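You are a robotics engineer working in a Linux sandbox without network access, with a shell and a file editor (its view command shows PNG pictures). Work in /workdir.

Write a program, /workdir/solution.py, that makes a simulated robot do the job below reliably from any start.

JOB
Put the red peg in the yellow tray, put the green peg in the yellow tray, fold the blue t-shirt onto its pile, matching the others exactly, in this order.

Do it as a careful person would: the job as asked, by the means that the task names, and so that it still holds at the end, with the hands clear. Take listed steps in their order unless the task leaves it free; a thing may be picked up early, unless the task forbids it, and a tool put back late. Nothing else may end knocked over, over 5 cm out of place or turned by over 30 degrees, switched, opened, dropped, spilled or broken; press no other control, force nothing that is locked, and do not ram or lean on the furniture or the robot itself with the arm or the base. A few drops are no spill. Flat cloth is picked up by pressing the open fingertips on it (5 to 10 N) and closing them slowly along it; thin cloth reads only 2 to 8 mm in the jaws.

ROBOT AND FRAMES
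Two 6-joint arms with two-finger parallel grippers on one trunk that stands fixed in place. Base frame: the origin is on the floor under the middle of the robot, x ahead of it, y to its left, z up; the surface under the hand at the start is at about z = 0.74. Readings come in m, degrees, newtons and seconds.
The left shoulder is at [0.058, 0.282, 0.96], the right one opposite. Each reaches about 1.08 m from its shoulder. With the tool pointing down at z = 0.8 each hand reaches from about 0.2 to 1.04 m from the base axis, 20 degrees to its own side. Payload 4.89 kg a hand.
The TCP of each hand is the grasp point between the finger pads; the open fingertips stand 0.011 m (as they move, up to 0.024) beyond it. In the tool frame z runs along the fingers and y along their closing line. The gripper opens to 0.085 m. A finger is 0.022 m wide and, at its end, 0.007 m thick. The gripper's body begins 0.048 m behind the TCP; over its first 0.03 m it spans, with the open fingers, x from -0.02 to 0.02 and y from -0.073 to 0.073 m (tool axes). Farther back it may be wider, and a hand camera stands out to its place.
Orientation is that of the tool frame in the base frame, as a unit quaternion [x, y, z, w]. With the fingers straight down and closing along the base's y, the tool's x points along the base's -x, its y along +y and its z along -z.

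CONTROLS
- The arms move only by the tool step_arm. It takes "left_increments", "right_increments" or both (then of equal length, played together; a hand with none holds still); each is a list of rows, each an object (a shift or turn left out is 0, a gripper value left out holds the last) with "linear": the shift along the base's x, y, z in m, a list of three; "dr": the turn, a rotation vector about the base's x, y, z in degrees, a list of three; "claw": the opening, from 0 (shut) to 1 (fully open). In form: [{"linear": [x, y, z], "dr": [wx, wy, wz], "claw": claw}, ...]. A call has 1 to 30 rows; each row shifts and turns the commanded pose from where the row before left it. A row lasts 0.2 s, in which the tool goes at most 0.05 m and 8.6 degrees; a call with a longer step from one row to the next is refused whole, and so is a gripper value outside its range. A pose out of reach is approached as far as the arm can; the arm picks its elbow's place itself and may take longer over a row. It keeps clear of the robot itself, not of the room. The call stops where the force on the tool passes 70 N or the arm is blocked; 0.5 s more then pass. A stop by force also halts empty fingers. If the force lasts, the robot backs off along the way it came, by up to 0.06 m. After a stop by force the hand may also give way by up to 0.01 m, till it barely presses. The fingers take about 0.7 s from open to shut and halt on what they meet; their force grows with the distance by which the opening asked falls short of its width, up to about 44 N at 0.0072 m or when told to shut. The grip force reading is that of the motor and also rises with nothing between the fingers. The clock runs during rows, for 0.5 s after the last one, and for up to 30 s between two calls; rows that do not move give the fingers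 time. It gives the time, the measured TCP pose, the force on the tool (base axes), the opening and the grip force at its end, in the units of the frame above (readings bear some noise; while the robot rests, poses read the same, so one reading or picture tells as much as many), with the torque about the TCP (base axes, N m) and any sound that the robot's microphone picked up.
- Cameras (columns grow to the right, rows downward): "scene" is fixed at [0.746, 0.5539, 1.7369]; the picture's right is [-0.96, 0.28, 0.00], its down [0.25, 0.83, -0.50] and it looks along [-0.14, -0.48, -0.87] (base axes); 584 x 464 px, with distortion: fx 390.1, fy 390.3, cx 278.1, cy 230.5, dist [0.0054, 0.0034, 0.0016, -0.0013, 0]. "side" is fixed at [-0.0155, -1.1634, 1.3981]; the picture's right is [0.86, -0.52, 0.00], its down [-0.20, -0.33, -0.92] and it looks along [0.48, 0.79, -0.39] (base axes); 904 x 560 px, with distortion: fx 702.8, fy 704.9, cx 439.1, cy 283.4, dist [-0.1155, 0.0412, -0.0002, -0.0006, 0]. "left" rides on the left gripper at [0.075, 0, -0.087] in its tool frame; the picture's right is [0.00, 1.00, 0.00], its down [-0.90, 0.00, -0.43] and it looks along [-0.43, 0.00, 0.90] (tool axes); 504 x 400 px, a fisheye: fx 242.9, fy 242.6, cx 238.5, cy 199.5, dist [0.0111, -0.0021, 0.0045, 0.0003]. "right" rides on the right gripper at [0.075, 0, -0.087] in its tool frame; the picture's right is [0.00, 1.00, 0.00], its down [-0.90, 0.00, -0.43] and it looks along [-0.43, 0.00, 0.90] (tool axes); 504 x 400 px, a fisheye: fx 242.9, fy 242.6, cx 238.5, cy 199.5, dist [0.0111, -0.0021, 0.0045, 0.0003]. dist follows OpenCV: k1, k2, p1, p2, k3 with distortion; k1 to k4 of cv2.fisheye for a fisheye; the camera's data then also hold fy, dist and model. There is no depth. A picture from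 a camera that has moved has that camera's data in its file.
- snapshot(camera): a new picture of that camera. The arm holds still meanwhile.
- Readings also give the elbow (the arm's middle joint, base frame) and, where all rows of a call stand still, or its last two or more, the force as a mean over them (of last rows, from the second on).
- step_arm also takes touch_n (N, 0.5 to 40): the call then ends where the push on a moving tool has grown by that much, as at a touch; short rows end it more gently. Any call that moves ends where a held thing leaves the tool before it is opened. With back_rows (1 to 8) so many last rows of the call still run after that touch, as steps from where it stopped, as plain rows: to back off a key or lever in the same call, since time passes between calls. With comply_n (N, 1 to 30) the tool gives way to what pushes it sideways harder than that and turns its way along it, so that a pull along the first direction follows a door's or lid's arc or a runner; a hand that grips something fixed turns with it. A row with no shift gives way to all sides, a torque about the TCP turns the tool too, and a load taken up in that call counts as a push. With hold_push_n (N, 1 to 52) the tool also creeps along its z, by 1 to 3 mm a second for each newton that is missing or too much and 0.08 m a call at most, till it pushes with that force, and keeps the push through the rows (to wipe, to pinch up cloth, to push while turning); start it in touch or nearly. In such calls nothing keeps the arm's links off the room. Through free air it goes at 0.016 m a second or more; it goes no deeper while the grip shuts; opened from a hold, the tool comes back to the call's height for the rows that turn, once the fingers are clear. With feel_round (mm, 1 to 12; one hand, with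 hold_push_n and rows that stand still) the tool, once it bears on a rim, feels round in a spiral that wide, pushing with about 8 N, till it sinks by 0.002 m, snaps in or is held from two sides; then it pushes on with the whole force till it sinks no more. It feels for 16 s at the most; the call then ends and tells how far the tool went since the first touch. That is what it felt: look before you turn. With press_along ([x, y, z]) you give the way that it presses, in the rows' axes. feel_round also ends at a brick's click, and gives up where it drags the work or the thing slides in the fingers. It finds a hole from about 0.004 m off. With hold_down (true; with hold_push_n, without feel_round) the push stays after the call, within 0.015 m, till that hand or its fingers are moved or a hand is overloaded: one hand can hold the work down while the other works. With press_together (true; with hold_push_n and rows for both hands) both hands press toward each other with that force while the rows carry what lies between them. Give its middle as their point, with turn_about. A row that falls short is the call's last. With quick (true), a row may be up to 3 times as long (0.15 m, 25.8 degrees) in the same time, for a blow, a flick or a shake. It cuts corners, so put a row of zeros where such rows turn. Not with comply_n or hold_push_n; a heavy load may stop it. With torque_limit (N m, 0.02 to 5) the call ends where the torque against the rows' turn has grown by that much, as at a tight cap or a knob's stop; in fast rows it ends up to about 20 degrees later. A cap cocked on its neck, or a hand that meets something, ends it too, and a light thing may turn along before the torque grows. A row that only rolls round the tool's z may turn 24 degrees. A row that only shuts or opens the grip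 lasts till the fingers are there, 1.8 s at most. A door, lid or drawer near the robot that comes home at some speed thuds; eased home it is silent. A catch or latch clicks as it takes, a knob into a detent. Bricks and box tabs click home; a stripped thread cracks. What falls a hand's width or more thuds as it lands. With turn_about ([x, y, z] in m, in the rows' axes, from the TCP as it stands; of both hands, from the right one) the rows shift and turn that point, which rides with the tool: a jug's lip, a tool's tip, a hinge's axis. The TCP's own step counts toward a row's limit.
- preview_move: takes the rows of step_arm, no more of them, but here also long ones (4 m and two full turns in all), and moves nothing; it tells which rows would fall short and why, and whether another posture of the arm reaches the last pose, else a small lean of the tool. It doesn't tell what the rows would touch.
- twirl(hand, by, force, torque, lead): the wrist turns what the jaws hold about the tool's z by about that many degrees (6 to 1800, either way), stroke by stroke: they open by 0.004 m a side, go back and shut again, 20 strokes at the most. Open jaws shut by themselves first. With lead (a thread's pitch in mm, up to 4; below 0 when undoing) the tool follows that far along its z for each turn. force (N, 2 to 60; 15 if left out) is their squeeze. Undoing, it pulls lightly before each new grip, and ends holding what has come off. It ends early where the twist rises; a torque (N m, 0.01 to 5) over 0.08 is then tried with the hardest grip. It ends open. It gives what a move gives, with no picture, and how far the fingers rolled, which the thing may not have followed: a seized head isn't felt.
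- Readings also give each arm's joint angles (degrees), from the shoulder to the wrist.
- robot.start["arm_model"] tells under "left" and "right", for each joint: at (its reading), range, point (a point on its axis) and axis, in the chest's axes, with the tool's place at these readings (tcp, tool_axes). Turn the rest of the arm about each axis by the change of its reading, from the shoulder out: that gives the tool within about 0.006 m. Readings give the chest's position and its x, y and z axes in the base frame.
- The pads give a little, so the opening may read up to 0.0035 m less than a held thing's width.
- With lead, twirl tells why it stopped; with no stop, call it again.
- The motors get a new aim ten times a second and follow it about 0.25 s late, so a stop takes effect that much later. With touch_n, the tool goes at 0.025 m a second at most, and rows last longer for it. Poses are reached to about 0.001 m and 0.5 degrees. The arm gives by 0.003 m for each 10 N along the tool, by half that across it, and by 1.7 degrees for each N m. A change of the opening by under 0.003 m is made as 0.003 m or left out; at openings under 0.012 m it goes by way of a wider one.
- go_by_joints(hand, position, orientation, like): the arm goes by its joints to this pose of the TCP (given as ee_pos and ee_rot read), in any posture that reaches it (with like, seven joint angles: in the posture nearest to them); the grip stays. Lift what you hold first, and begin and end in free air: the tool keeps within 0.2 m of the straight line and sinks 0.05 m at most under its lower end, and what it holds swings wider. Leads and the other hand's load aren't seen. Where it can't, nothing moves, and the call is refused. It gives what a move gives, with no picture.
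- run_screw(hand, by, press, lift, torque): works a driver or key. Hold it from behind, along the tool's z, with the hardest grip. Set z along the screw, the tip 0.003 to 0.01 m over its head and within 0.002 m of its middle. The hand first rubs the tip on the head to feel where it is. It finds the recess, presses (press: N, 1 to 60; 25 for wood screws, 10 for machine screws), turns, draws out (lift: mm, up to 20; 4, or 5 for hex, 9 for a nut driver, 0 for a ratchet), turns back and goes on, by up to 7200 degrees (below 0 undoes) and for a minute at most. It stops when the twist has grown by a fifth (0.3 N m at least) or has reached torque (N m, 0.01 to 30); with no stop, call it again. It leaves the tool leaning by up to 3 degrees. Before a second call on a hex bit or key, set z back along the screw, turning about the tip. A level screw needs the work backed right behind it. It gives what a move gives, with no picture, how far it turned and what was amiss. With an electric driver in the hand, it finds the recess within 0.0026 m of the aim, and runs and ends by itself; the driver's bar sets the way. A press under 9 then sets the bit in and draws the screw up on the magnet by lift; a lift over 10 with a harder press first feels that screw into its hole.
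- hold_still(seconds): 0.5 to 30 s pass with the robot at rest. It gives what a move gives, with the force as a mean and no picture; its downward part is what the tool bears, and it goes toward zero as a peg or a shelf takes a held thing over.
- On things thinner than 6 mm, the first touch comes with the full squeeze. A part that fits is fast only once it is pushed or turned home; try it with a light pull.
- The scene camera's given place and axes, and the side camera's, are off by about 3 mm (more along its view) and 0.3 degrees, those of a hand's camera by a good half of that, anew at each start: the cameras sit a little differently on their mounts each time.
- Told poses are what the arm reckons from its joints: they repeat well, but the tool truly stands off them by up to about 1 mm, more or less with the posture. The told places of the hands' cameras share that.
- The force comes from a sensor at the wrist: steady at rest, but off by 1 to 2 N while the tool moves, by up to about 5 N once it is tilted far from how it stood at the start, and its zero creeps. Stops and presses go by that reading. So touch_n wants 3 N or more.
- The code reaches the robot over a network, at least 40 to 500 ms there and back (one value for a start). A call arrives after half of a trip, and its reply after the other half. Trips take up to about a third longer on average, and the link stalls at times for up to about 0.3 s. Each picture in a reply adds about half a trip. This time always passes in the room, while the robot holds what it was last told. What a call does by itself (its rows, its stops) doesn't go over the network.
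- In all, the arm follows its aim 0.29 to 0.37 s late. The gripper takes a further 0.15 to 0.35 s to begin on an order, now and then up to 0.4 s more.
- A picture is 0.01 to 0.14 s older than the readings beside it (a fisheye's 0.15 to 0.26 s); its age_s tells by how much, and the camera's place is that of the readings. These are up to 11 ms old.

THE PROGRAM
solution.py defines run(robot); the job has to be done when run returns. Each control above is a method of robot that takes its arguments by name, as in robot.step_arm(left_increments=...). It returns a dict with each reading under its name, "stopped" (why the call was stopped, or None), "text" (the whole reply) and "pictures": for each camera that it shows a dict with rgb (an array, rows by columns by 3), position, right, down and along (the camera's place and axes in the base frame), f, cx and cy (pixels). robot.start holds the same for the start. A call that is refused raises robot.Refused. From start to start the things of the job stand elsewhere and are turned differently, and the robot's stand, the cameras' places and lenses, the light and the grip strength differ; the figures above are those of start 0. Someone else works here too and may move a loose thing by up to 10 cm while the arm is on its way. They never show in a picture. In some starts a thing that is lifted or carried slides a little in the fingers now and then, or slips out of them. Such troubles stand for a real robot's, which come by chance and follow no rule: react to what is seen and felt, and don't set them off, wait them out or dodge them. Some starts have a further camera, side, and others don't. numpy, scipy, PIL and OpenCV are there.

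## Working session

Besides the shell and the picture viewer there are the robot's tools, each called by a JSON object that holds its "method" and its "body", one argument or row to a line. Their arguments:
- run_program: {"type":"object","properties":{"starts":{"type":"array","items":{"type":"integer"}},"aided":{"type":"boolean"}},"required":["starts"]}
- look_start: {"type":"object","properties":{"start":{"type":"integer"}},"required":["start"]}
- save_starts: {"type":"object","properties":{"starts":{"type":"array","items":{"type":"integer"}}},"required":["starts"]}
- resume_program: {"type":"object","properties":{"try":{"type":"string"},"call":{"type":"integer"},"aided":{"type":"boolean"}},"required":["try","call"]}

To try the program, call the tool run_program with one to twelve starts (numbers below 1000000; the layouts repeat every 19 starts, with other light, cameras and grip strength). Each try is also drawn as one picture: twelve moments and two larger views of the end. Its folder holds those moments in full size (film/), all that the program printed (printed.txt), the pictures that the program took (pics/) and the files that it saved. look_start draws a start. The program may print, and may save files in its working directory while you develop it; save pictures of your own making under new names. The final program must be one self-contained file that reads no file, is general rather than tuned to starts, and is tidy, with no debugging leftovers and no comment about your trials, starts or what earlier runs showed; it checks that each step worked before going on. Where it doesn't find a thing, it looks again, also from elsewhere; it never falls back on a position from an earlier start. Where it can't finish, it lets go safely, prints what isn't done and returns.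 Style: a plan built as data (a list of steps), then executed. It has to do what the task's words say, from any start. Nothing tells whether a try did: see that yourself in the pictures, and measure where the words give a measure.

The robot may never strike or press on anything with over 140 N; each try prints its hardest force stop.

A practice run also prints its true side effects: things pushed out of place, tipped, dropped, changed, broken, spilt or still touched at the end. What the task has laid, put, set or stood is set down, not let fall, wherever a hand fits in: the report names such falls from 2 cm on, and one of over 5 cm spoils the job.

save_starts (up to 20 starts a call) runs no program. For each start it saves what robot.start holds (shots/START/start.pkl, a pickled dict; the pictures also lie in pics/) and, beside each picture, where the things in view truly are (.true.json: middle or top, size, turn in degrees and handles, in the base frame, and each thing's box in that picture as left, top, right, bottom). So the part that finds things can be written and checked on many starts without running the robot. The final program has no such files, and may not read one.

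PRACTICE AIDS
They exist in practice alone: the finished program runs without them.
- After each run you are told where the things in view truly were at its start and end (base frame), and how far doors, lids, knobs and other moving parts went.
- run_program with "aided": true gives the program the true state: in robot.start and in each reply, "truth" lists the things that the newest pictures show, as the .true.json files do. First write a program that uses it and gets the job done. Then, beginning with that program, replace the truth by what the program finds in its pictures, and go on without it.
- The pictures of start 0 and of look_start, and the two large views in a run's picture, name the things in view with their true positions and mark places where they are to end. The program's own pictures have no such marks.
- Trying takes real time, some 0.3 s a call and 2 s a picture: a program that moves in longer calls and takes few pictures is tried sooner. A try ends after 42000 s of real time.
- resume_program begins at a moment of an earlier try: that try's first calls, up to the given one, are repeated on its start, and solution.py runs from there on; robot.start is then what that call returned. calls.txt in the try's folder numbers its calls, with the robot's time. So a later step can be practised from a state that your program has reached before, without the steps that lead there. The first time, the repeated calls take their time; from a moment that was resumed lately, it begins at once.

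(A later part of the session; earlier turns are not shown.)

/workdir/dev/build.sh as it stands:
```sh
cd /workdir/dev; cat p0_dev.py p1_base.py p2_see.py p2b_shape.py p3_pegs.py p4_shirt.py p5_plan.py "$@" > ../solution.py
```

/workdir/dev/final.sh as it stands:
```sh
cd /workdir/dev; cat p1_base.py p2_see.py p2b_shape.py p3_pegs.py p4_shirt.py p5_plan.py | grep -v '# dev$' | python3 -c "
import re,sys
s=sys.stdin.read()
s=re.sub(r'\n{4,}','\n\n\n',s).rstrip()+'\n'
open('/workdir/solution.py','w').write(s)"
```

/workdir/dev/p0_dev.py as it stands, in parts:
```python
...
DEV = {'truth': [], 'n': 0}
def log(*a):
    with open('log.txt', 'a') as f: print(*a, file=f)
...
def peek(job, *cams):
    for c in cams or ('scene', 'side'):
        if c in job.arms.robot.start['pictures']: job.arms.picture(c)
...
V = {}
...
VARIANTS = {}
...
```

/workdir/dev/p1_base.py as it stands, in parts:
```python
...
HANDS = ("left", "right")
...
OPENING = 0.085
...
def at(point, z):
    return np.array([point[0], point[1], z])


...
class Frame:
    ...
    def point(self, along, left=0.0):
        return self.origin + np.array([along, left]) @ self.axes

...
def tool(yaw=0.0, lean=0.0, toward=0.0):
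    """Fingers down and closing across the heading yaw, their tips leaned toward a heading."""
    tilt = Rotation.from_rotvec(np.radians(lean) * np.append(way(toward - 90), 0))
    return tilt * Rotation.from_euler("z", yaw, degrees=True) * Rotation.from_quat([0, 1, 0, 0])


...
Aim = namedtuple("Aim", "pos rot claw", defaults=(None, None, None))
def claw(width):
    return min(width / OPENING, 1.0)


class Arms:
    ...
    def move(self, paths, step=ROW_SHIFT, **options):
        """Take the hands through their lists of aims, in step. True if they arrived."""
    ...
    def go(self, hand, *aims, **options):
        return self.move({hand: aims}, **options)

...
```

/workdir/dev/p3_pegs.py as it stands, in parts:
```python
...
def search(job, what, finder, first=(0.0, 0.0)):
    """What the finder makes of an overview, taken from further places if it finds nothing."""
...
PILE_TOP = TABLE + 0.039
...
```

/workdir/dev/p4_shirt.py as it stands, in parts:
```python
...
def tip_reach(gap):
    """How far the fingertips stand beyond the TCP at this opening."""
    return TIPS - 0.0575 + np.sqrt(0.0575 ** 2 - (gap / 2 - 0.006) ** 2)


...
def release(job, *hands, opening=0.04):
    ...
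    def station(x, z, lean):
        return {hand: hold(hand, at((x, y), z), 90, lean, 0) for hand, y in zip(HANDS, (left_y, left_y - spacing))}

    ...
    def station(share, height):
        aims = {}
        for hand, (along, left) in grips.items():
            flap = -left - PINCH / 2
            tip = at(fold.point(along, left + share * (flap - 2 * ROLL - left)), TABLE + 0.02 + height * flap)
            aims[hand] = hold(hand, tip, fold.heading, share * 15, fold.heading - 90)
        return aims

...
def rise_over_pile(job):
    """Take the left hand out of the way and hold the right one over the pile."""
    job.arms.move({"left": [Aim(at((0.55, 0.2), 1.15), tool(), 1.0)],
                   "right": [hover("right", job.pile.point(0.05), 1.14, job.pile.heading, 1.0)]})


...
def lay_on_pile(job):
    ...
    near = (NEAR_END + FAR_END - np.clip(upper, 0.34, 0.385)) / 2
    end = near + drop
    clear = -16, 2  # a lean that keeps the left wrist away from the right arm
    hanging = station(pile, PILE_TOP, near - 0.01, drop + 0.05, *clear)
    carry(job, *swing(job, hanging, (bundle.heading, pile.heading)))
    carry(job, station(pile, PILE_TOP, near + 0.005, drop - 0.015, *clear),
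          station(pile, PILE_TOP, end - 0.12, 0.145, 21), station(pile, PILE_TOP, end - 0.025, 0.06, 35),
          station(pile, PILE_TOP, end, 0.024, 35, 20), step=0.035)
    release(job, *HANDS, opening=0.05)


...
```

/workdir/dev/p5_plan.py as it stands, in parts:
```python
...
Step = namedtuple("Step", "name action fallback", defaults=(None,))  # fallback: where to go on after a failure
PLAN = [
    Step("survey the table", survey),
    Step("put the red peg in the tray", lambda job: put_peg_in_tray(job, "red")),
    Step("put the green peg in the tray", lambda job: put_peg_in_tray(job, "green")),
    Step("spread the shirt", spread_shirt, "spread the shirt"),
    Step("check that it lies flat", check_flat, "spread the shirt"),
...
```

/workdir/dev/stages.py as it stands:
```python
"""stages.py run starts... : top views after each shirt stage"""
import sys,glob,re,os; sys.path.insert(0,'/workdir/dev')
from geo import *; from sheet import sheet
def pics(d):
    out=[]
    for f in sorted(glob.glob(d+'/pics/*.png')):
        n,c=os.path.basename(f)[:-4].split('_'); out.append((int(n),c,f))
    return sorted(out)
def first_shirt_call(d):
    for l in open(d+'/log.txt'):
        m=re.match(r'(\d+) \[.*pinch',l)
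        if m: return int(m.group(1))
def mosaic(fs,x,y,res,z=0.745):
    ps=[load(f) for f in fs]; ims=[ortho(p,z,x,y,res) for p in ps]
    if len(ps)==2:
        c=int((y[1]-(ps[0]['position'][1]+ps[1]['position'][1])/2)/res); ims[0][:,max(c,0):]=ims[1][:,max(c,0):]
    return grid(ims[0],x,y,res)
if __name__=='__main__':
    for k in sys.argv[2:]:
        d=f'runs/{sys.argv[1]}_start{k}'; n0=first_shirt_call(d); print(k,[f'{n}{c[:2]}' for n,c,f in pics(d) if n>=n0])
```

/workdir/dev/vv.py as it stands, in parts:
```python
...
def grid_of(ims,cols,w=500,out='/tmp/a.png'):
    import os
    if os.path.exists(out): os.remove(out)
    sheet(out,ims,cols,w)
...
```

View /workdir/runs/030_start5/film.png

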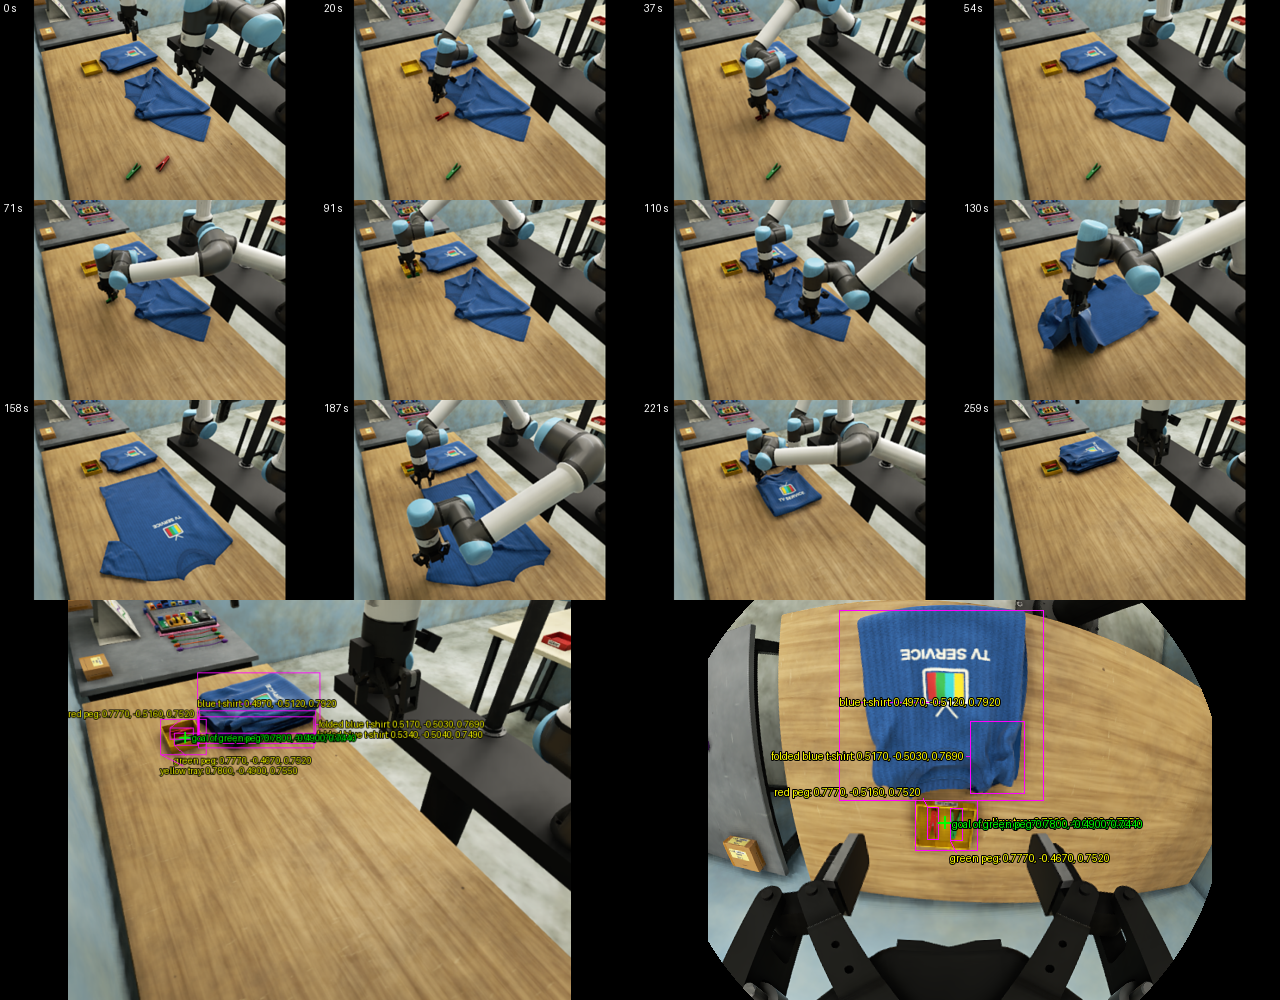

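```bash
cd /workdir; for s in 5 18 13 0 12 17; do echo "== $s"; python3 - <<EOF
import re
st=None; out=[]
for l in open('/workdir/runs/030_start$s/log.txt'):
    if l.startswith('STAGE'): st=l.split()[1]
    if l.startswith('     T') and st.startswith('check'):
        m=re.search(r'\] (0\.\d+|1\.0) (\d\.\d+) (\[\[.*\]\])',l); out.append((st[6:],float(m.group(2)),[c[2] for c in eval(m.group(3))]))
print(out[-4:])
EOF
done; ls runs/030_start5/film runs/030_start0/film
```

```text
== 5
[('flat', 0.77, [0.753, 0.764, 0.751, 0.751]), ('second_fold', 0.779, [0.742, 0.754, 0.753, 0.743]), ('result', 0.827, [0.817, 0.794, 0.799, 0.796])]
== 18
[]
== 13
[]
== 0
[]
== 12
[('first_fold', 0.769, [0.743, 0.742, 0.752, 0.742]), ('flat', 0.772, [0.742, 0.748, 0.747, 0.752])]
== 17
[]
runs/030_start0/film:
00_0s.png
01_21s.png
02_41s.png
03_64s.png
04_83s.png
05_104s.png
06_123s.png
07_149s.png
08_180s.png
09_233s.png
10_280s.png
11_315s.png

runs/030_start5/film:
00_0s.png
01_20s.png
02_37s.png
03_54s.png
04_71s.png
05_91s.png
06_110s.png
07_130s.png
08_158s.png
09_187s.png
10_221s.png
11_259s.png
```

```bash
cd /workdir; for s in 5 18 13 0 12 17; do echo "== $s"; python3 - <<EOF
import re
st=None; out=[]; last=''
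for l in open('/workdir/runs/030_start$s/log.txt'):
    if l.startswith('STAGE'): st=l.split()[1]
    m=re.match(r'(\d+) \[(.*?)\]',l)
    if m: last=m.group(1)+' '+m.group(2)[:22]
    if l.startswith('     T') and st in ('fold_second_side','check_second_fold','fold_in_half','check_half_fold','lay_on_pile','put_pile_back','check_result'):
        m=re.search(r'\] (0\.\d+|1\.0) (\d\.\d+) (\[\[.*\]\])',l); out.append((st,last,float(m.group(2)),[c[2] for c in eval(m.group(3))]))
for o in out: print('  ',o)
EOF
done 2>&1 | cut -c1-150 | head -120
```

```text
== 5
   ('fold_second_side', '97 carry<take_cloth<fold_', 0.763, [0.743, 0.755, 0.754, 0.742])
   ('fold_second_side', '98 take_cloth<fold_second', 0.766, [0.753, 0.754, 0.753, 0.743])
   ('fold_second_side', '99 take_cloth<fold_second', 0.766, [0.763, 0.754, 0.753, 0.743])
   ('fold_second_side', '100 carry<fold_second_side', 0.783, [0.742, 0.754, 0.753, 0.747])
   ('fold_second_side', '101 release<fold_second_si', 0.779, [0.742, 0.754, 0.753, 0.743])
   ('check_second_fold', '102 overview<search<look_a', 0.779, [0.742, 0.754, 0.753, 0.743])
   ('fold_in_half', '106 carry<take_cloth<fold_', 0.779, [0.74, 0.753, 0.753, 0.743])
   ('fold_in_half', '107 take_cloth<fold_in_hal', 0.778, [0.75, 0.748, 0.753, 0.743])
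   ('fold_in_half', '108 take_cloth<fold_in_hal', 0.779, [0.753, 0.747, 0.753, 0.743])
   ('fold_in_half', '109 take_cloth<fold_in_hal', 0.779, [0.756, 0.747, 0.753, 0.743])
   ('fold_in_half', '110 carry<fold_in_half', 0.783, [0.757, 0.758, 0.742, 0.741])
   ('fold_in_half', '111 release<fold_in_half', 0.788, [0.757, 0.758, 0.751, 0.742])
   ('lay_on_pile', '119 carry<take_cloth<lay_o', 0.777, [0.757, 0.758, 0.751, 0.742])
   ('lay_on_pile', '120 take_cloth<lay_on_pile', 0.79, [0.757, 0.759, 0.766, 0.766])
   ('lay_on_pile', '121 take_cloth<lay_on_pile', 0.789, [0.757, 0.759, 0.766, 0.763])
   ('lay_on_pile', '122 carry<lay_on_pile', 1.157, [0.921, 0.922, 1.146, 1.114])
   ('lay_on_pile', '123 carry<lay_on_pile', 1.132, [1.102, 0.894, 0.909, 1.104])
   ('lay_on_pile', '124 carry<lay_on_pile', 0.855, [0.826, 0.795, 0.801, 0.851])
   ('lay_on_pile', '125 release<lay_on_pile', 0.827, [0.817, 0.794, 0.799, 0.796])
   ('check_result', '126 rise_over_pile<check_r', 0.827, [0.817, 0.794, 0.799, 0.796])
== 18
   ('fold_second_side', '96 carry<take_cloth<fold_', 0.762, [0.745, 0.743, 0.753, 0.741])
   ('fold_second_side', '97 take_cloth<fold_second', 0.765, [0.743, 0.741, 0.753, 0.741])
   ('fold_second_side', '98 carry<fold_second_side', 0.775, [0.743, 0.741, 0.753, 0.748])
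   ('fold_second_side', '99 release<fold_second_si', 0.773, [0.743, 0.741, 0.753, 0.746])
   ('fold_in_half', '104 carry<take_cloth<fold_', 0.773, [0.747, 0.741, 0.753, 0.746])
   ('fold_in_half', '105 take_cloth<fold_in_hal', 0.773, [0.748, 0.747, 0.753, 0.746])
   ('fold_in_half', '106 carry<fold_in_half', 0.79, [0.75, 0.763, 0.741, 0.755])
   ('fold_in_half', '107 release<fold_in_half', 0.776, [0.75, 0.763, 0.753, 0.743])
   ('lay_on_pile', '115 carry<take_cloth<lay_o', 0.776, [0.75, 0.763, 0.757, 0.742])
   ('lay_on_pile', '116 take_cloth<lay_on_pile', 0.784, [0.751, 0.763, 0.771, 0.773])
   ('lay_on_pile', '117 carry<lay_on_pile', 1.153, [0.938, 0.917, 1.144, 1.134])
   ('lay_on_pile', '118 carry<lay_on_pile', 1.134, [1.099, 1.076, 0.9, 1.107])
   ('lay_on_pile', '119 carry<lay_on_pile', 0.863, [0.844, 0.789, 0.802, 0.846])
   ('lay_on_pile', '120 release<lay_on_pile', 0.816, [0.795, 0.787, 0.801, 0.79])
== 13
   ('fold_second_side', '98 carry<take_cloth<fold_', 0.76, [0.744, 0.751, 0.751, 0.74])
   ('fold_second_side', '99 take_cloth<fold_second', 0.761, [0.749, 0.751, 0.749, 0.742])
   ('fold_second_side', '100 carry<fold_second_side', 0.781, [0.752, 0.751, 0.749, 0.743])
   ('fold_second_side', '101 release<fold_second_si', 0.772, [0.751, 0.751, 0.749, 0.742])
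   ('fold_in_half', '106 carry<take_cloth<fold_', 0.772, [0.753, 0.75, 0.749, 0.742])
   ('fold_in_half', '107 take_cloth<fold_in_hal', 0.772, [0.758, 0.747, 0.749, 0.742])
   ('fold_in_half', '108 carry<fold_in_half', 0.79, [0.767, 0.756, 0.741, 0.747])
   ('fold_in_half', '109 release<fold_in_half', 0.781, [0.767, 0.755, 0.766, 0.744])
   ('lay_on_pile', '120 carry<take_cloth<lay_o', 0.776, [0.767, 0.755, 0.769, 0.751])
   ('lay_on_pile', '121 take_cloth<lay_on_pile', 0.792, [0.754, 0.756, 0.772, 0.768])
   ('lay_on_pile', '122 carry<lay_on_pile', 1.161, [0.921, 0.918, 1.147, 1.133])
   ('lay_on_pile', '123 carry<lay_on_pile', 1.135, [1.101, 0.902, 0.906, 1.108])
   ('lay_on_pile', '124 carry<lay_on_pile', 0.858, [0.834, 0.806, 0.797, 0.849])
   ('lay_on_pile', '125 release<lay_on_pile', 0.822, [0.79, 0.805, 0.796, 0.791])
   ('put_pile_back', '128 push_pile<put_pile_bac', 0.822, [0.789, 0.804, 0.796, 0.791])
== 0
   ('fold_second_side', '125 carry<take_cloth<fold_', 0.771, [0.742, 0.751, 0.755, 0.744])
   ('fold_second_side', '126 take_cloth<fold_second', 0.769, [0.743, 0.752, 0.755, 0.741])
   ('fold_second_side', '127 take_cloth<fold_second', 0.769, [0.743, 0.752, 0.755, 0.741])
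   ('fold_second_side', '128 carry<fold_second_side', 0.784, [0.758, 0.752, 0.755, 0.747])
   ('fold_second_side', '129 release<fold_second_si', 0.781, [0.758, 0.752, 0.755, 0.747])
   ('fold_in_half', '134 carry<take_cloth<fold_', 0.781, [0.749, 0.751, 0.755, 0.747])
   ('fold_in_half', '135 take_cloth<fold_in_hal', 0.782, [0.743, 0.753, 0.755, 0.747])
   ('fold_in_half', '136 carry<fold_in_half', 0.795, [0.748, 0.762, 0.748, 0.759])
   ('fold_in_half', '137 release<fold_in_half', 0.781, [0.748, 0.761, 0.76, 0.752])
   ('lay_on_pile', '145 carry<take_cloth<lay_o', 0.782, [0.748, 0.761, 0.761, 0.754])
   ('lay_on_pile', '146 take_cloth<lay_on_pile', 0.79, [0.747, 0.762, 0.773, 0.786])
   ('lay_on_pile', '147 carry<lay_on_pile', 1.163, [0.939, 0.899, 1.149, 1.155])
   ('lay_on_pile', '148 carry<lay_on_pile', 1.14, [1.125, 0.916, 0.89, 1.115])
   ('lay_on_pile', '149 carry<lay_on_pile', 0.859, [0.841, 0.782, 0.788, 0.839])
   ('lay_on_pile', '150 release<lay_on_pile', 0.831, [0.823, 0.782, 0.787, 0.803])
== 12
   ('fold_second_side', '112 carry<take_cloth<fold_', 0.764, [0.741, 0.754, 0.751, 0.742])
   ('fold_second_side', '113 take_cloth<fold_second', 0.764, [0.758, 0.755, 0.751, 0.742])
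   ('fold_second_side', '115 carry<fold_second_side', 0.779, [0.742, 0.755, 0.751, 0.744])
   ('fold_second_side', '116 release<fold_second_si', 0.776, [0.742, 0.755, 0.751, 0.744])
   ('fold_in_half', '121 carry<take_cloth<fold_', 0.776, [0.747, 0.753, 0.751, 0.744])
   ('fold_in_half', '122 take_cloth<fold_in_hal', 0.776, [0.761, 0.759, 0.751, 0.744])
   ('fold_in_half', '123 take_cloth<fold_in_hal', 0.776, [0.758, 0.758, 0.751, 0.744])
   ('fold_in_half', '124 carry<fold_in_half', 0.795, [0.756, 0.762, 0.742, 0.752])
   ('fold_in_half', '125 release<fold_in_half', 0.786, [0.756, 0.761, 0.752, 0.753])
   ('lay_on_pile', '133 carry<take_cloth<lay_o', 0.778, [0.756, 0.761, 0.754, 0.752])
   ('lay_on_pile', '134 take_cloth<lay_on_pile', 0.797, [0.756, 0.763, 0.767, 0.778])
   ('lay_on_pile', '135 carry<lay_on_pile', 1.161, [0.933, 0.917, 1.138, 1.135])
   ('lay_on_pile', '136 carry<lay_on_pile', 1.138, [1.102, 0.913, 0.905, 1.103])
   ('lay_on_pile', '137 carry<lay_on_pile', 0.868, [0.837, 0.795, 0.804, 0.842])
   ('lay_on_pile', '138 release<lay_on_pile', 0.828, [0.794, 0.794, 0.803, 0.793])
== 17
   ('fold_second_side', '84 carry<take_cloth<fold_', 0.761, [0.743, 0.754, 0.752, 0.741])
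   ('fold_second_side', '85 take_cloth<fold_second', 0.764, [0.759, 0.754, 0.75, 0.742])
   ('fold_second_side', '86 carry<fold_second_side', 0.779, [0.751, 0.754, 0.75, 0.742])
   ('fold_second_side', '87 release<fold_second_si', 0.78, [0.75, 0.754, 0.75, 0.755])
   ('fold_second_side', '115 carry<take_cloth<fold_', 0.765, [0.744, 0.757, 0.755, 0.741])
   ('fold_second_side', '116 take_cloth<fold_second', 0.767, [0.749, 0.756, 0.753, 0.746])
   ('fold_second_side', '117 carry<fold_second_side', 0.787, [0.754, 0.756, 0.753, 0.742])
   ('fold_second_side', '118 release<fold_second_si', 0.786, [0.754, 0.756, 0.753, 0.742])
   ('fold_in_half', '123 carry<take_cloth<fold_', 0.788, [0.751, 0.755, 0.753, 0.742])
   ('fold_in_half', '124 take_cloth<fold_in_hal', 0.79, [0.741, 0.761, 0.754, 0.742])
   ('fold_in_half', '125 carry<fold_in_half', 0.793, [0.755, 0.746, 0.742, 0.755])
   ('fold_in_half', '126 release<fold_in_half', 0.793, [0.755, 0.746, 0.765, 0.76])
   ('lay_on_pile', '134 carry<take_cloth<lay_o', 0.793, [0.755, 0.746, 0.753, 0.76])
   ('lay_on_pile', '135 take_cloth<lay_on_pile', 0.793, [0.756, 0.746, 0.768, 0.777])
   ('lay_on_pile', '136 carry<lay_on_pile', 1.154, [0.956, 0.931, 1.135, 1.131])
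   ('lay_on_pile', '137 carry<lay_on_pile', 1.136, [1.115, 0.94, 0.916, 1.1])
   ('lay_on_pile', '138 carry<lay_on_pile', 0.858, [0.835, 0.802, 0.78, 0.835])
   ('lay_on_pile', '139 release<lay_on_pile', 0.828, [0.81, 0.801, 0.793, 0.798])
```

```bash
cd /workdir/dev; cat > side.py <<'EOF'
"""side.py run starts: crop of the last film frame round the pile -> /tmp/c.png"""
import sys, glob, cv2, numpy as np
from vv import grid_of
r=sys.argv[1]; ims=[]
for s in sys.argv[2:]:
    im=cv2.imread(sorted(glob.glob(f'/workdir/runs/{r}_start{s}/film/*.png'))[-1]); f=im.astype(float)+4
    m=((f[...,0]>1.8*f[...,2])&(f[...,0]>1.35*f[...,1])).astype('u1'); n,l,st,c=cv2.connectedComponentsWithStats(cv2.morphologyEx(m,cv2.MORPH_CLOSE,np.ones((7,7))))
    i=1+st[1:,4].argmax(); u,v=c[i].astype(int); w=int(max(st[i,2],st[i,3])*.62)
    crop=cv2.copyMakeBorder(im,300,300,300,300,0)[v+300-w:v+300+w,u+300-w:u+300+w]; crop=cv2.resize(crop,(600,600),interpolation=cv2.INTER_CUBIC)
    cv2.putText(crop,f'{r}/{s}',(5,25),0,0.8,(0,0,255),2); ims.append(crop)
grid_of(ims,3,600,'/tmp/c.png')
EOF
python3 side.py 030 5 18 13 0 12 17
```

```text
(no output)
```

View /tmp/c.png

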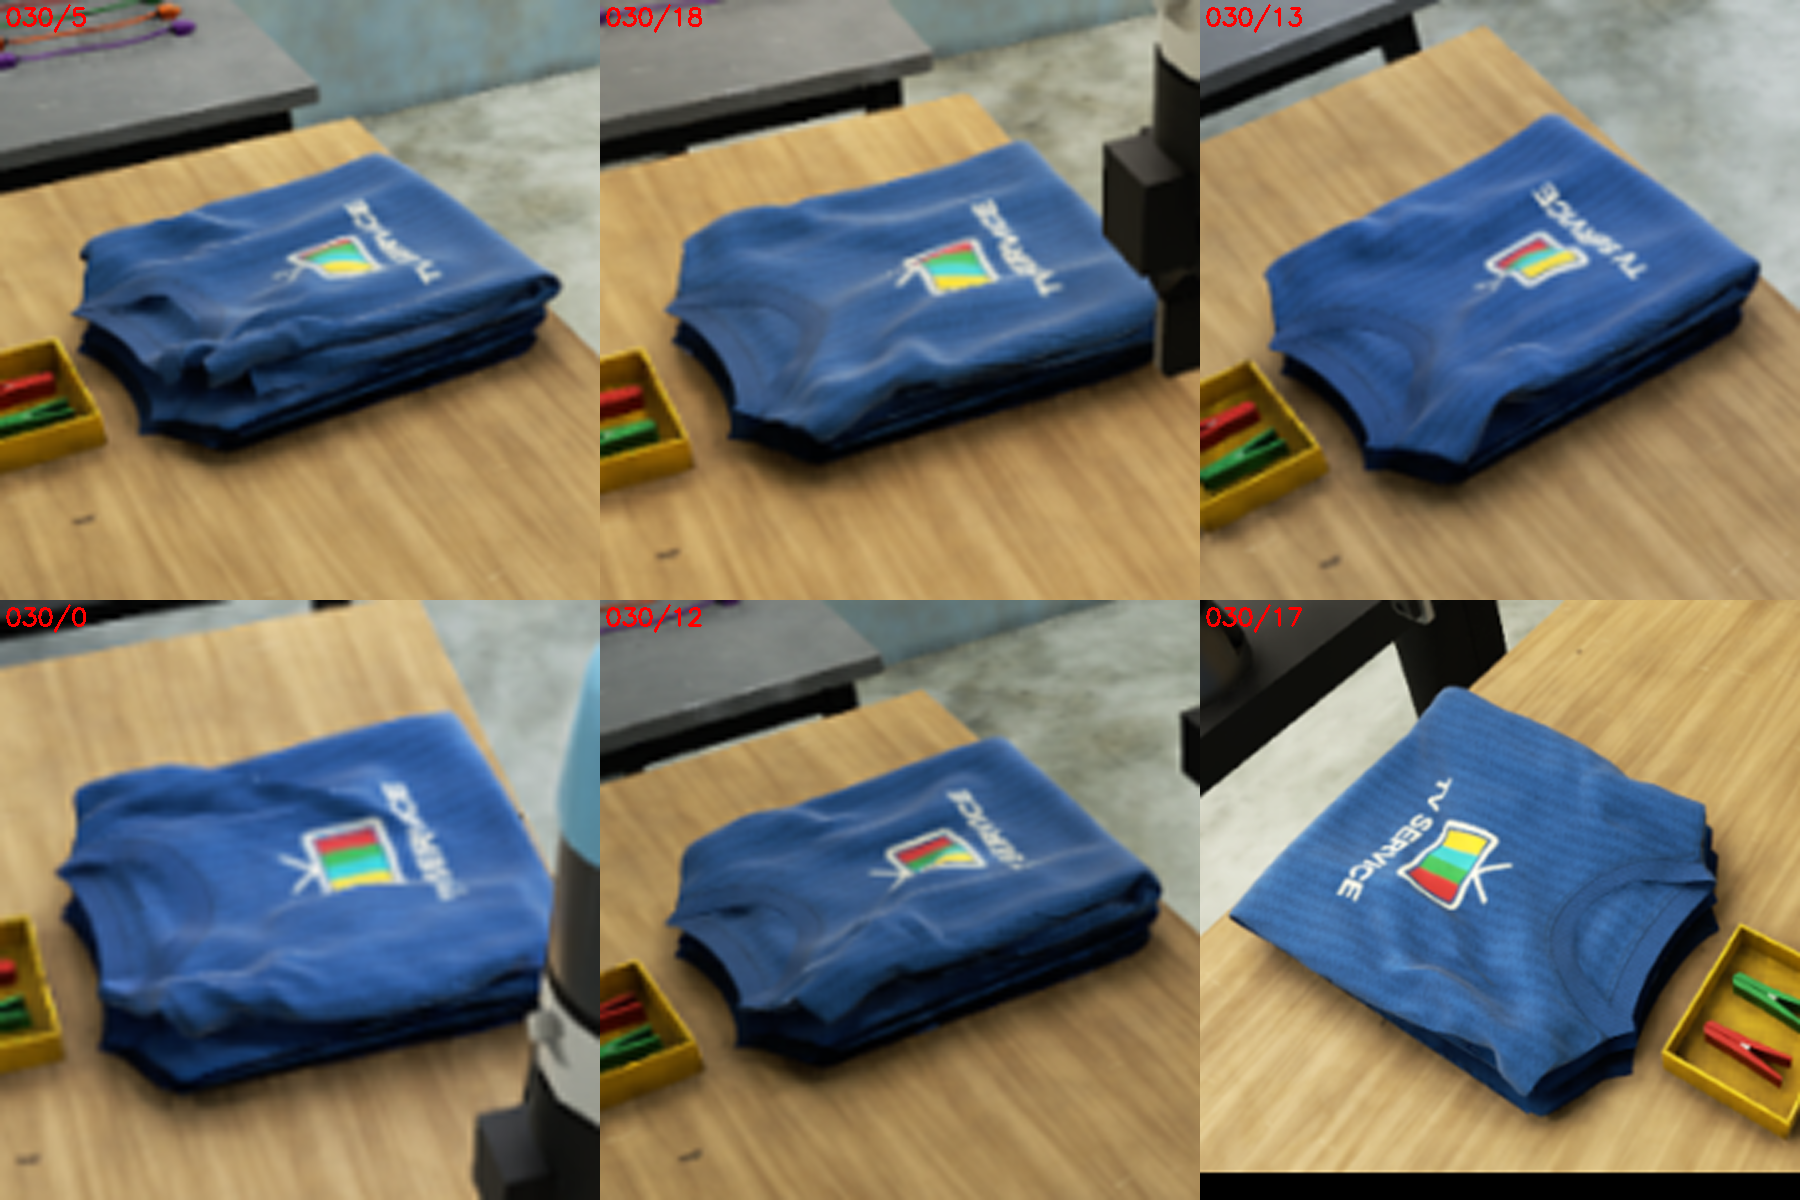

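```bash
cd /workdir/dev
python3 - <<'EOF'
s=open('p4_shirt.py').read()
s=s.replace('''    release(job, *HANDS, opening=0.05)
''','''    if V.get("unpinch"):  # dev
        low = station(pile, PILE_TOP, end, 0.011, 35, 20)  # dev
        job.arms.move({hand: [low[hand], Aim(claw=claw(0.025)), Aim(claw=claw(0.05))] for hand in HANDS})  # dev
    release(job, *HANDS, opening=0.05)
''')
open('p4_shirt.py','w').write(s)
EOF
cat > e20.py <<'EOF'

VARIANTS.update({4: dict(unpinch=1), 14: dict(unpinch=1), 2: dict(unpinch=1)})


def pat_test(job):
    pile, arms = job.pile, job.arms

    def aim(along, left, height, yaw=90):
        return Aim(at(pile.point(along, left), PILE_TOP + height + tip_reach(OPENING)), tool(pile.heading + yaw), 1.0)

    def look(label):
        rise_over_pile(job)
        picture = arms.picture("right")
        peek(job, "scene")
        for th in DEV["truth"]:
            if th.get("name") == "blue t-shirt": log("PAT", label, th["top_z"], th["centre"], th["corners"])

    def pats(spots):
        for along, left in spots:
            arms.go("right", aim(along, left, 0.06), aim(along, left, 0.03), aim(along, left, 0.008), aim(along, left, 0.008), aim(along, left, 0.06))

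    look("before")
    pats([(0.045, 0.11), (0.09, 0.115), (0.045, -0.11), (0.09, -0.115)])
    look("shoulders")
    pats([(-0.03, -0.085), (0.06, -0.06), (0.06, 0.06), (-0.03, 0.085)])
    look("inner")
    for sign in (1, -1):
        arms.go("right", aim(-0.04, sign * 0.08, 0.06, 0), aim(-0.04, sign * 0.08, 0.022, 0))
        arms.go("right", aim(0.1, sign * 0.09, 0.02, 0), aim(0.15, sign * 0.095, 0.016, 0), aim(0.165, sign * 0.095, 0.06, 0), step=0.03)
    look("strokes")


PLAN.insert(len(PLAN) - 1, Step("pat", pat_test))
EOF
sh build.sh e20.py; CL=.025 NOISE=3 python3 dry.py 4 6 14 16 2 8 18 2>&1 | grep -v "Warn\|_methods\|ret = "
```

```text
start 4
Both pegs are in the tray and the shirt is folded on its pile.
  t 173.9
start 6
Both pegs are in the tray and the shirt is folded on its pile.
  t 172.4
start 14
  call 44 fold_in_half take_cloth 1034  wall -0.017
Both pegs are in the tray and the shirt is folded on its pile.
  t 193.8
start 16
Both pegs are in the tray and the shirt is folded on its pile.
  t 191.7
start 2
Both pegs are in the tray and the shirt is folded on its pile.
  t 174.7
start 8
Both pegs are in the tray and the shirt is folded on its pile.
  t 172.8
start 18
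  call 58 lay_on_pile carry 1200  clear 0.025 (8, 0)
Both pegs are in the tray and the shirt is folded on its pile.
  t 163.1
```

{"method": "run_program", "body": {
  "starts": [4,6,14,16,2,8],
  "aided": true
}}

```text
start 4: the program ran to its end; ended at 298 s after 152 calls; force stops 0; side effects: none; picture: runs/031_start4/film.png
truly, at the start (base frame, m): red peg middle [0.721, 0.437, 0.748], turned 94.0 degrees; peg tray top [0.88, -0.49, 0.744], turned -90.0 degrees; green peg middle [0.907, 0.302, 0.748], turned -121.0 degrees; blue t-shirt middle [0.64, -0.028, 0.749], its own corners (two of the hem, then the upper outer ends) [[0.663, -0.054, 0.767], [0.637, 0.068, 0.75], [0.677, -0.141, 0.771], [0.698, 0.289, 0.741]], the middle of its top edge [0.793, -0.084, 0.742], 44% lying open; folded blue t-shirt middle [0.611, -0.525, 0.769], turned -91.0 degrees; folded blue t-shirt middle [0.628, -0.534, 0.749], turned -94.0 degrees
truly, at the end (base frame, m): red peg middle [0.878, -0.515, 0.752], turned 180.0 degrees; peg tray top [0.88, -0.49, 0.744], turned -90.0 degrees; green peg middle [0.878, -0.467, 0.752], turned 179.0 degrees; blue t-shirt middle [0.712, -0.522, 0.797], its own corners (two of the hem, then the upper outer ends) [[0.77, -0.438, 0.79], [0.768, -0.582, 0.787], [0.755, -0.497, 0.797], [0.678, -0.462, 0.793]], the middle of its top edge [0.808, -0.529, 0.765], 19% lying open; folded blue t-shirt middle [0.611, -0.525, 0.769], turned -91.0 degrees; folded blue t-shirt middle [0.628, -0.534, 0.749], turned -94.0 degrees
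Could not check the result: the shirt does not match its pile.
Not done: check the result.

start 6: the program ran to its end; ended at 304 s after 157 calls; force stops 0; side effects: none; picture: runs/031_start6/film.png
truly, at the start (base frame, m): red peg middle [0.74, 0.283, 0.748], turned 111.0 degrees; peg tray top [0.88, -0.49, 0.744], turned -90.0 degrees; green peg middle [0.548, 0.339, 0.748], turned 91.0 degrees; blue t-shirt middle [0.641, -0.023, 0.749], its own corners (two of the hem, then the upper outer ends) [[0.661, -0.052, 0.767], [0.652, 0.073, 0.75], [0.662, -0.139, 0.771], [0.735, 0.278, 0.761]], the middle of its top edge [0.786, -0.1, 0.742], 44% lying open; folded blue t-shirt middle [0.612, -0.467, 0.769], turned -92.0 degrees; folded blue t-shirt middle [0.628, -0.479, 0.749], turned -95.0 degrees
truly, at the end (base frame, m): red peg middle [0.875, -0.512, 0.752], turned -180.0 degrees; peg tray top [0.88, -0.49, 0.744], turned -90.0 degrees; green peg middle [0.878, -0.465, 0.752], turned 180.0 degrees; blue t-shirt middle [0.682, -0.469, 0.801], its own corners (two of the hem, then the upper outer ends) [[0.76, -0.384, 0.786], [0.733, -0.526, 0.785], [0.697, -0.433, 0.788], [0.63, -0.4, 0.784]], the middle of its top edge [0.787, -0.48, 0.781], 18% lying open; folded blue t-shirt middle [0.612, -0.467, 0.769], turned -92.0 degrees; folded blue t-shirt middle [0.628, -0.479, 0.749], turned -95.0 degrees
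Could not check the result: the shirt does not match its pile.
Not done: check the result.

start 14: the program ran to its end; ended at 356 s after 186 calls; force stops 0; side effects: none; picture: runs/031_start14/film.png
truly, at the start (base frame, m): red peg middle [0.818, 0.352, 0.748], turned -67.0 degrees; peg tray top [0.93, -0.59, 0.744], turned -90.0 degrees; green peg middle [0.791, 0.211, 0.748], turned 152.0 degrees; blue t-shirt middle [0.671, -0.157, 0.749], its own corners (two of the hem, then the upper outer ends) [[0.697, -0.18, 0.767], [0.657, -0.062, 0.75], [0.721, -0.264, 0.771], [0.693, 0.165, 0.741]], the middle of its top edge [0.829, -0.195, 0.742], 44% lying open; folded blue t-shirt middle [0.664, -0.576, 0.769], turned -88.0 degrees; folded blue t-shirt middle [0.682, -0.582, 0.749], turned -91.0 degrees
truly, at the end (base frame, m): red peg middle [0.927, -0.617, 0.752], turned -1.0 degrees; peg tray top [0.93, -0.59, 0.744], turned -90.0 degrees; green peg middle [0.928, -0.568, 0.752], turned 179.0 degrees; blue t-shirt middle [0.778, -0.586, 0.798], its own corners (two of the hem, then the upper outer ends) [[0.785, -0.488, 0.789], [0.784, -0.632, 0.786], [0.813, -0.543, 0.78], [0.787, -0.514, 0.802]], the middle of its top edge [0.866, -0.589, 0.742], 20% lying open; folded blue t-shirt middle [0.663, -0.575, 0.769], turned -87.0 degrees; folded blue t-shirt middle [0.681, -0.572, 0.749], turned -89.0 degrees; yellow tray middle [0.93, -0.59, 0.755], turned -90.0 degrees
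Could not check the result: the shirt does not match its pile.
Not done: check the result.

start 16: the program ran to its end; ended at 286 s after 140 calls; force stops 0; side effects: none; picture: runs/031_start16/film.png
truly, at the start (base frame, m): red peg middle [0.656, 0.27, 0.748], turned 175.0 degrees; peg tray top [0.88, -0.54, 0.744], turned -90.0 degrees; green peg middle [0.849, 0.316, 0.748], turned 49.0 degrees; blue t-shirt middle [0.621, -0.107, 0.749], its own corners (two of the hem, then the upper outer ends) [[0.647, -0.13, 0.767], [0.607, -0.012, 0.75], [0.671, -0.214, 0.771], [0.643, 0.215, 0.741]], the middle of its top edge [0.779, -0.145, 0.742], 44% lying open; folded blue t-shirt middle [0.616, -0.575, 0.769], turned -87.0 degrees; folded blue t-shirt middle [0.632, -0.578, 0.749], turned -89.0 degrees; yellow tray middle [0.88, -0.54, 0.755], turned -90.0 degrees
truly, at the end (base frame, m): red peg middle [0.868, -0.571, 0.752], turned 178.0 degrees; peg tray top [0.88, -0.54, 0.744], turned -90.0 degrees; green peg middle [0.879, -0.518, 0.752], turned -1.0 degrees; blue t-shirt middle [0.589, 0.085, 0.744], its own corners (two of the hem, then the upper outer ends) [[0.727, -0.259, 0.742], [0.439, -0.259, 0.744], [0.525, 0.284, 0.752], [0.89, 0.202, 0.742]], the middle of its top edge [0.586, 0.38, 0.743], 77% lying open
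Could not check the first fold: the second side does not lie open.
Could not check that it lies flat: the shirt does not lie flat.
Could not check that it lies flat: the shirt lies face down.
Could not check that it lies flat: the shirt does not lie flat.
Could not check that it lies flat: the shirt lies face down.
Not done: check that it lies flat; fold the first side; check the first fold; fold the second side; check the second fold; fold the shirt in half; check the half fold; slide the shirt within reach; slide the pile within reach; lay the shirt on the pile; slide the pile back; pat; check the result.

start 2: the program ran to its end; ended at 284 s after 137 calls; force stops 0; side effects: none; picture: runs/031_start2/film.png
truly, at the start (base frame, m): red peg middle [0.622, 0.29, 0.748], turned -162.0 degrees; peg tray top [0.83, -0.54, 0.744], turned -90.0 degrees; green peg middle [0.883, 0.214, 0.748], turned -105.0 degrees; blue t-shirt middle [0.601, -0.088, 0.749], its own corners (two of the hem, then the upper outer ends) [[0.623, -0.114, 0.767], [0.602, 0.009, 0.75], [0.634, -0.201, 0.771], [0.672, 0.227, 0.741]], the middle of its top edge [0.751, -0.149, 0.742], 43% lying open; folded blue t-shirt middle [0.56, -0.574, 0.769], turned -86.0 degrees; folded blue t-shirt middle [0.576, -0.578, 0.749], turned -89.0 degrees; yellow tray middle [0.83, -0.54, 0.755], turned -90.0 degrees
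truly, at the end (base frame, m): red peg middle [0.829, -0.563, 0.752], turned -179.0 degrees; peg tray top [0.83, -0.54, 0.744], turned -90.0 degrees; green peg middle [0.828, -0.514, 0.752], turned 180.0 degrees; blue t-shirt middle [0.617, -0.567, 0.8], its own corners (two of the hem, then the upper outer ends) [[0.675, -0.484, 0.79], [0.677, -0.623, 0.785], [0.653, -0.534, 0.795], [0.596, -0.535, 0.786]], the middle of its top edge [0.733, -0.555, 0.781], 21% lying open; folded blue t-shirt middle [0.56, -0.574, 0.769], turned -86.0 degrees; folded blue t-shirt middle [0.576, -0.578, 0.749], turned -89.0 degrees
Could not check the result: the shirt does not match its pile.
Not done: check the result.

start 8: the program ran to its end; ended at 295 s after 146 calls; force stops 0; side effects: none; picture: runs/031_start8/film.png
truly, at the start (base frame, m): red peg middle [0.882, 0.234, 0.748], turned -48.0 degrees; peg tray top [0.83, -0.54, 0.744], turned -90.0 degrees; green peg middle [0.742, 0.202, 0.748], turned -61.0 degrees; blue t-shirt middle [0.569, -0.093, 0.749], its own corners (two of the hem, then the upper outer ends) [[0.593, -0.117, 0.767], [0.56, 0.003, 0.75], [0.614, -0.202, 0.771], [0.606, 0.228, 0.741]], the middle of its top edge [0.725, -0.138, 0.742], 44% lying open; folded blue t-shirt middle [0.564, -0.543, 0.769], turned -86.0 degrees; folded blue t-shirt middle [0.581, -0.546, 0.749], turned -89.0 degrees; yellow tray middle [0.83, -0.54, 0.755], turned -90.0 degrees
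truly, at the end (base frame, m): red peg middle [0.824, -0.561, 0.752], turned 3.0 degrees; peg tray top [0.83, -0.54, 0.744], turned -90.0 degrees; green peg middle [0.827, -0.513, 0.752], turned 3.0 degrees; blue t-shirt middle [0.648, -0.536, 0.801], its own corners (two of the hem, then the upper outer ends) [[0.688, -0.418, 0.791], [0.691, -0.596, 0.784], [0.666, -0.497, 0.793], [0.609, -0.462, 0.793]], the middle of its top edge [0.764, -0.538, 0.745], 18% lying open; folded blue t-shirt middle [0.564, -0.543, 0.769], turned -86.0 degrees; folded blue t-shirt middle [0.581, -0.546, 0.749], turned -89.0 degrees
Could not check the result: the shirt does not match its pile.
Not done: check the result.
```

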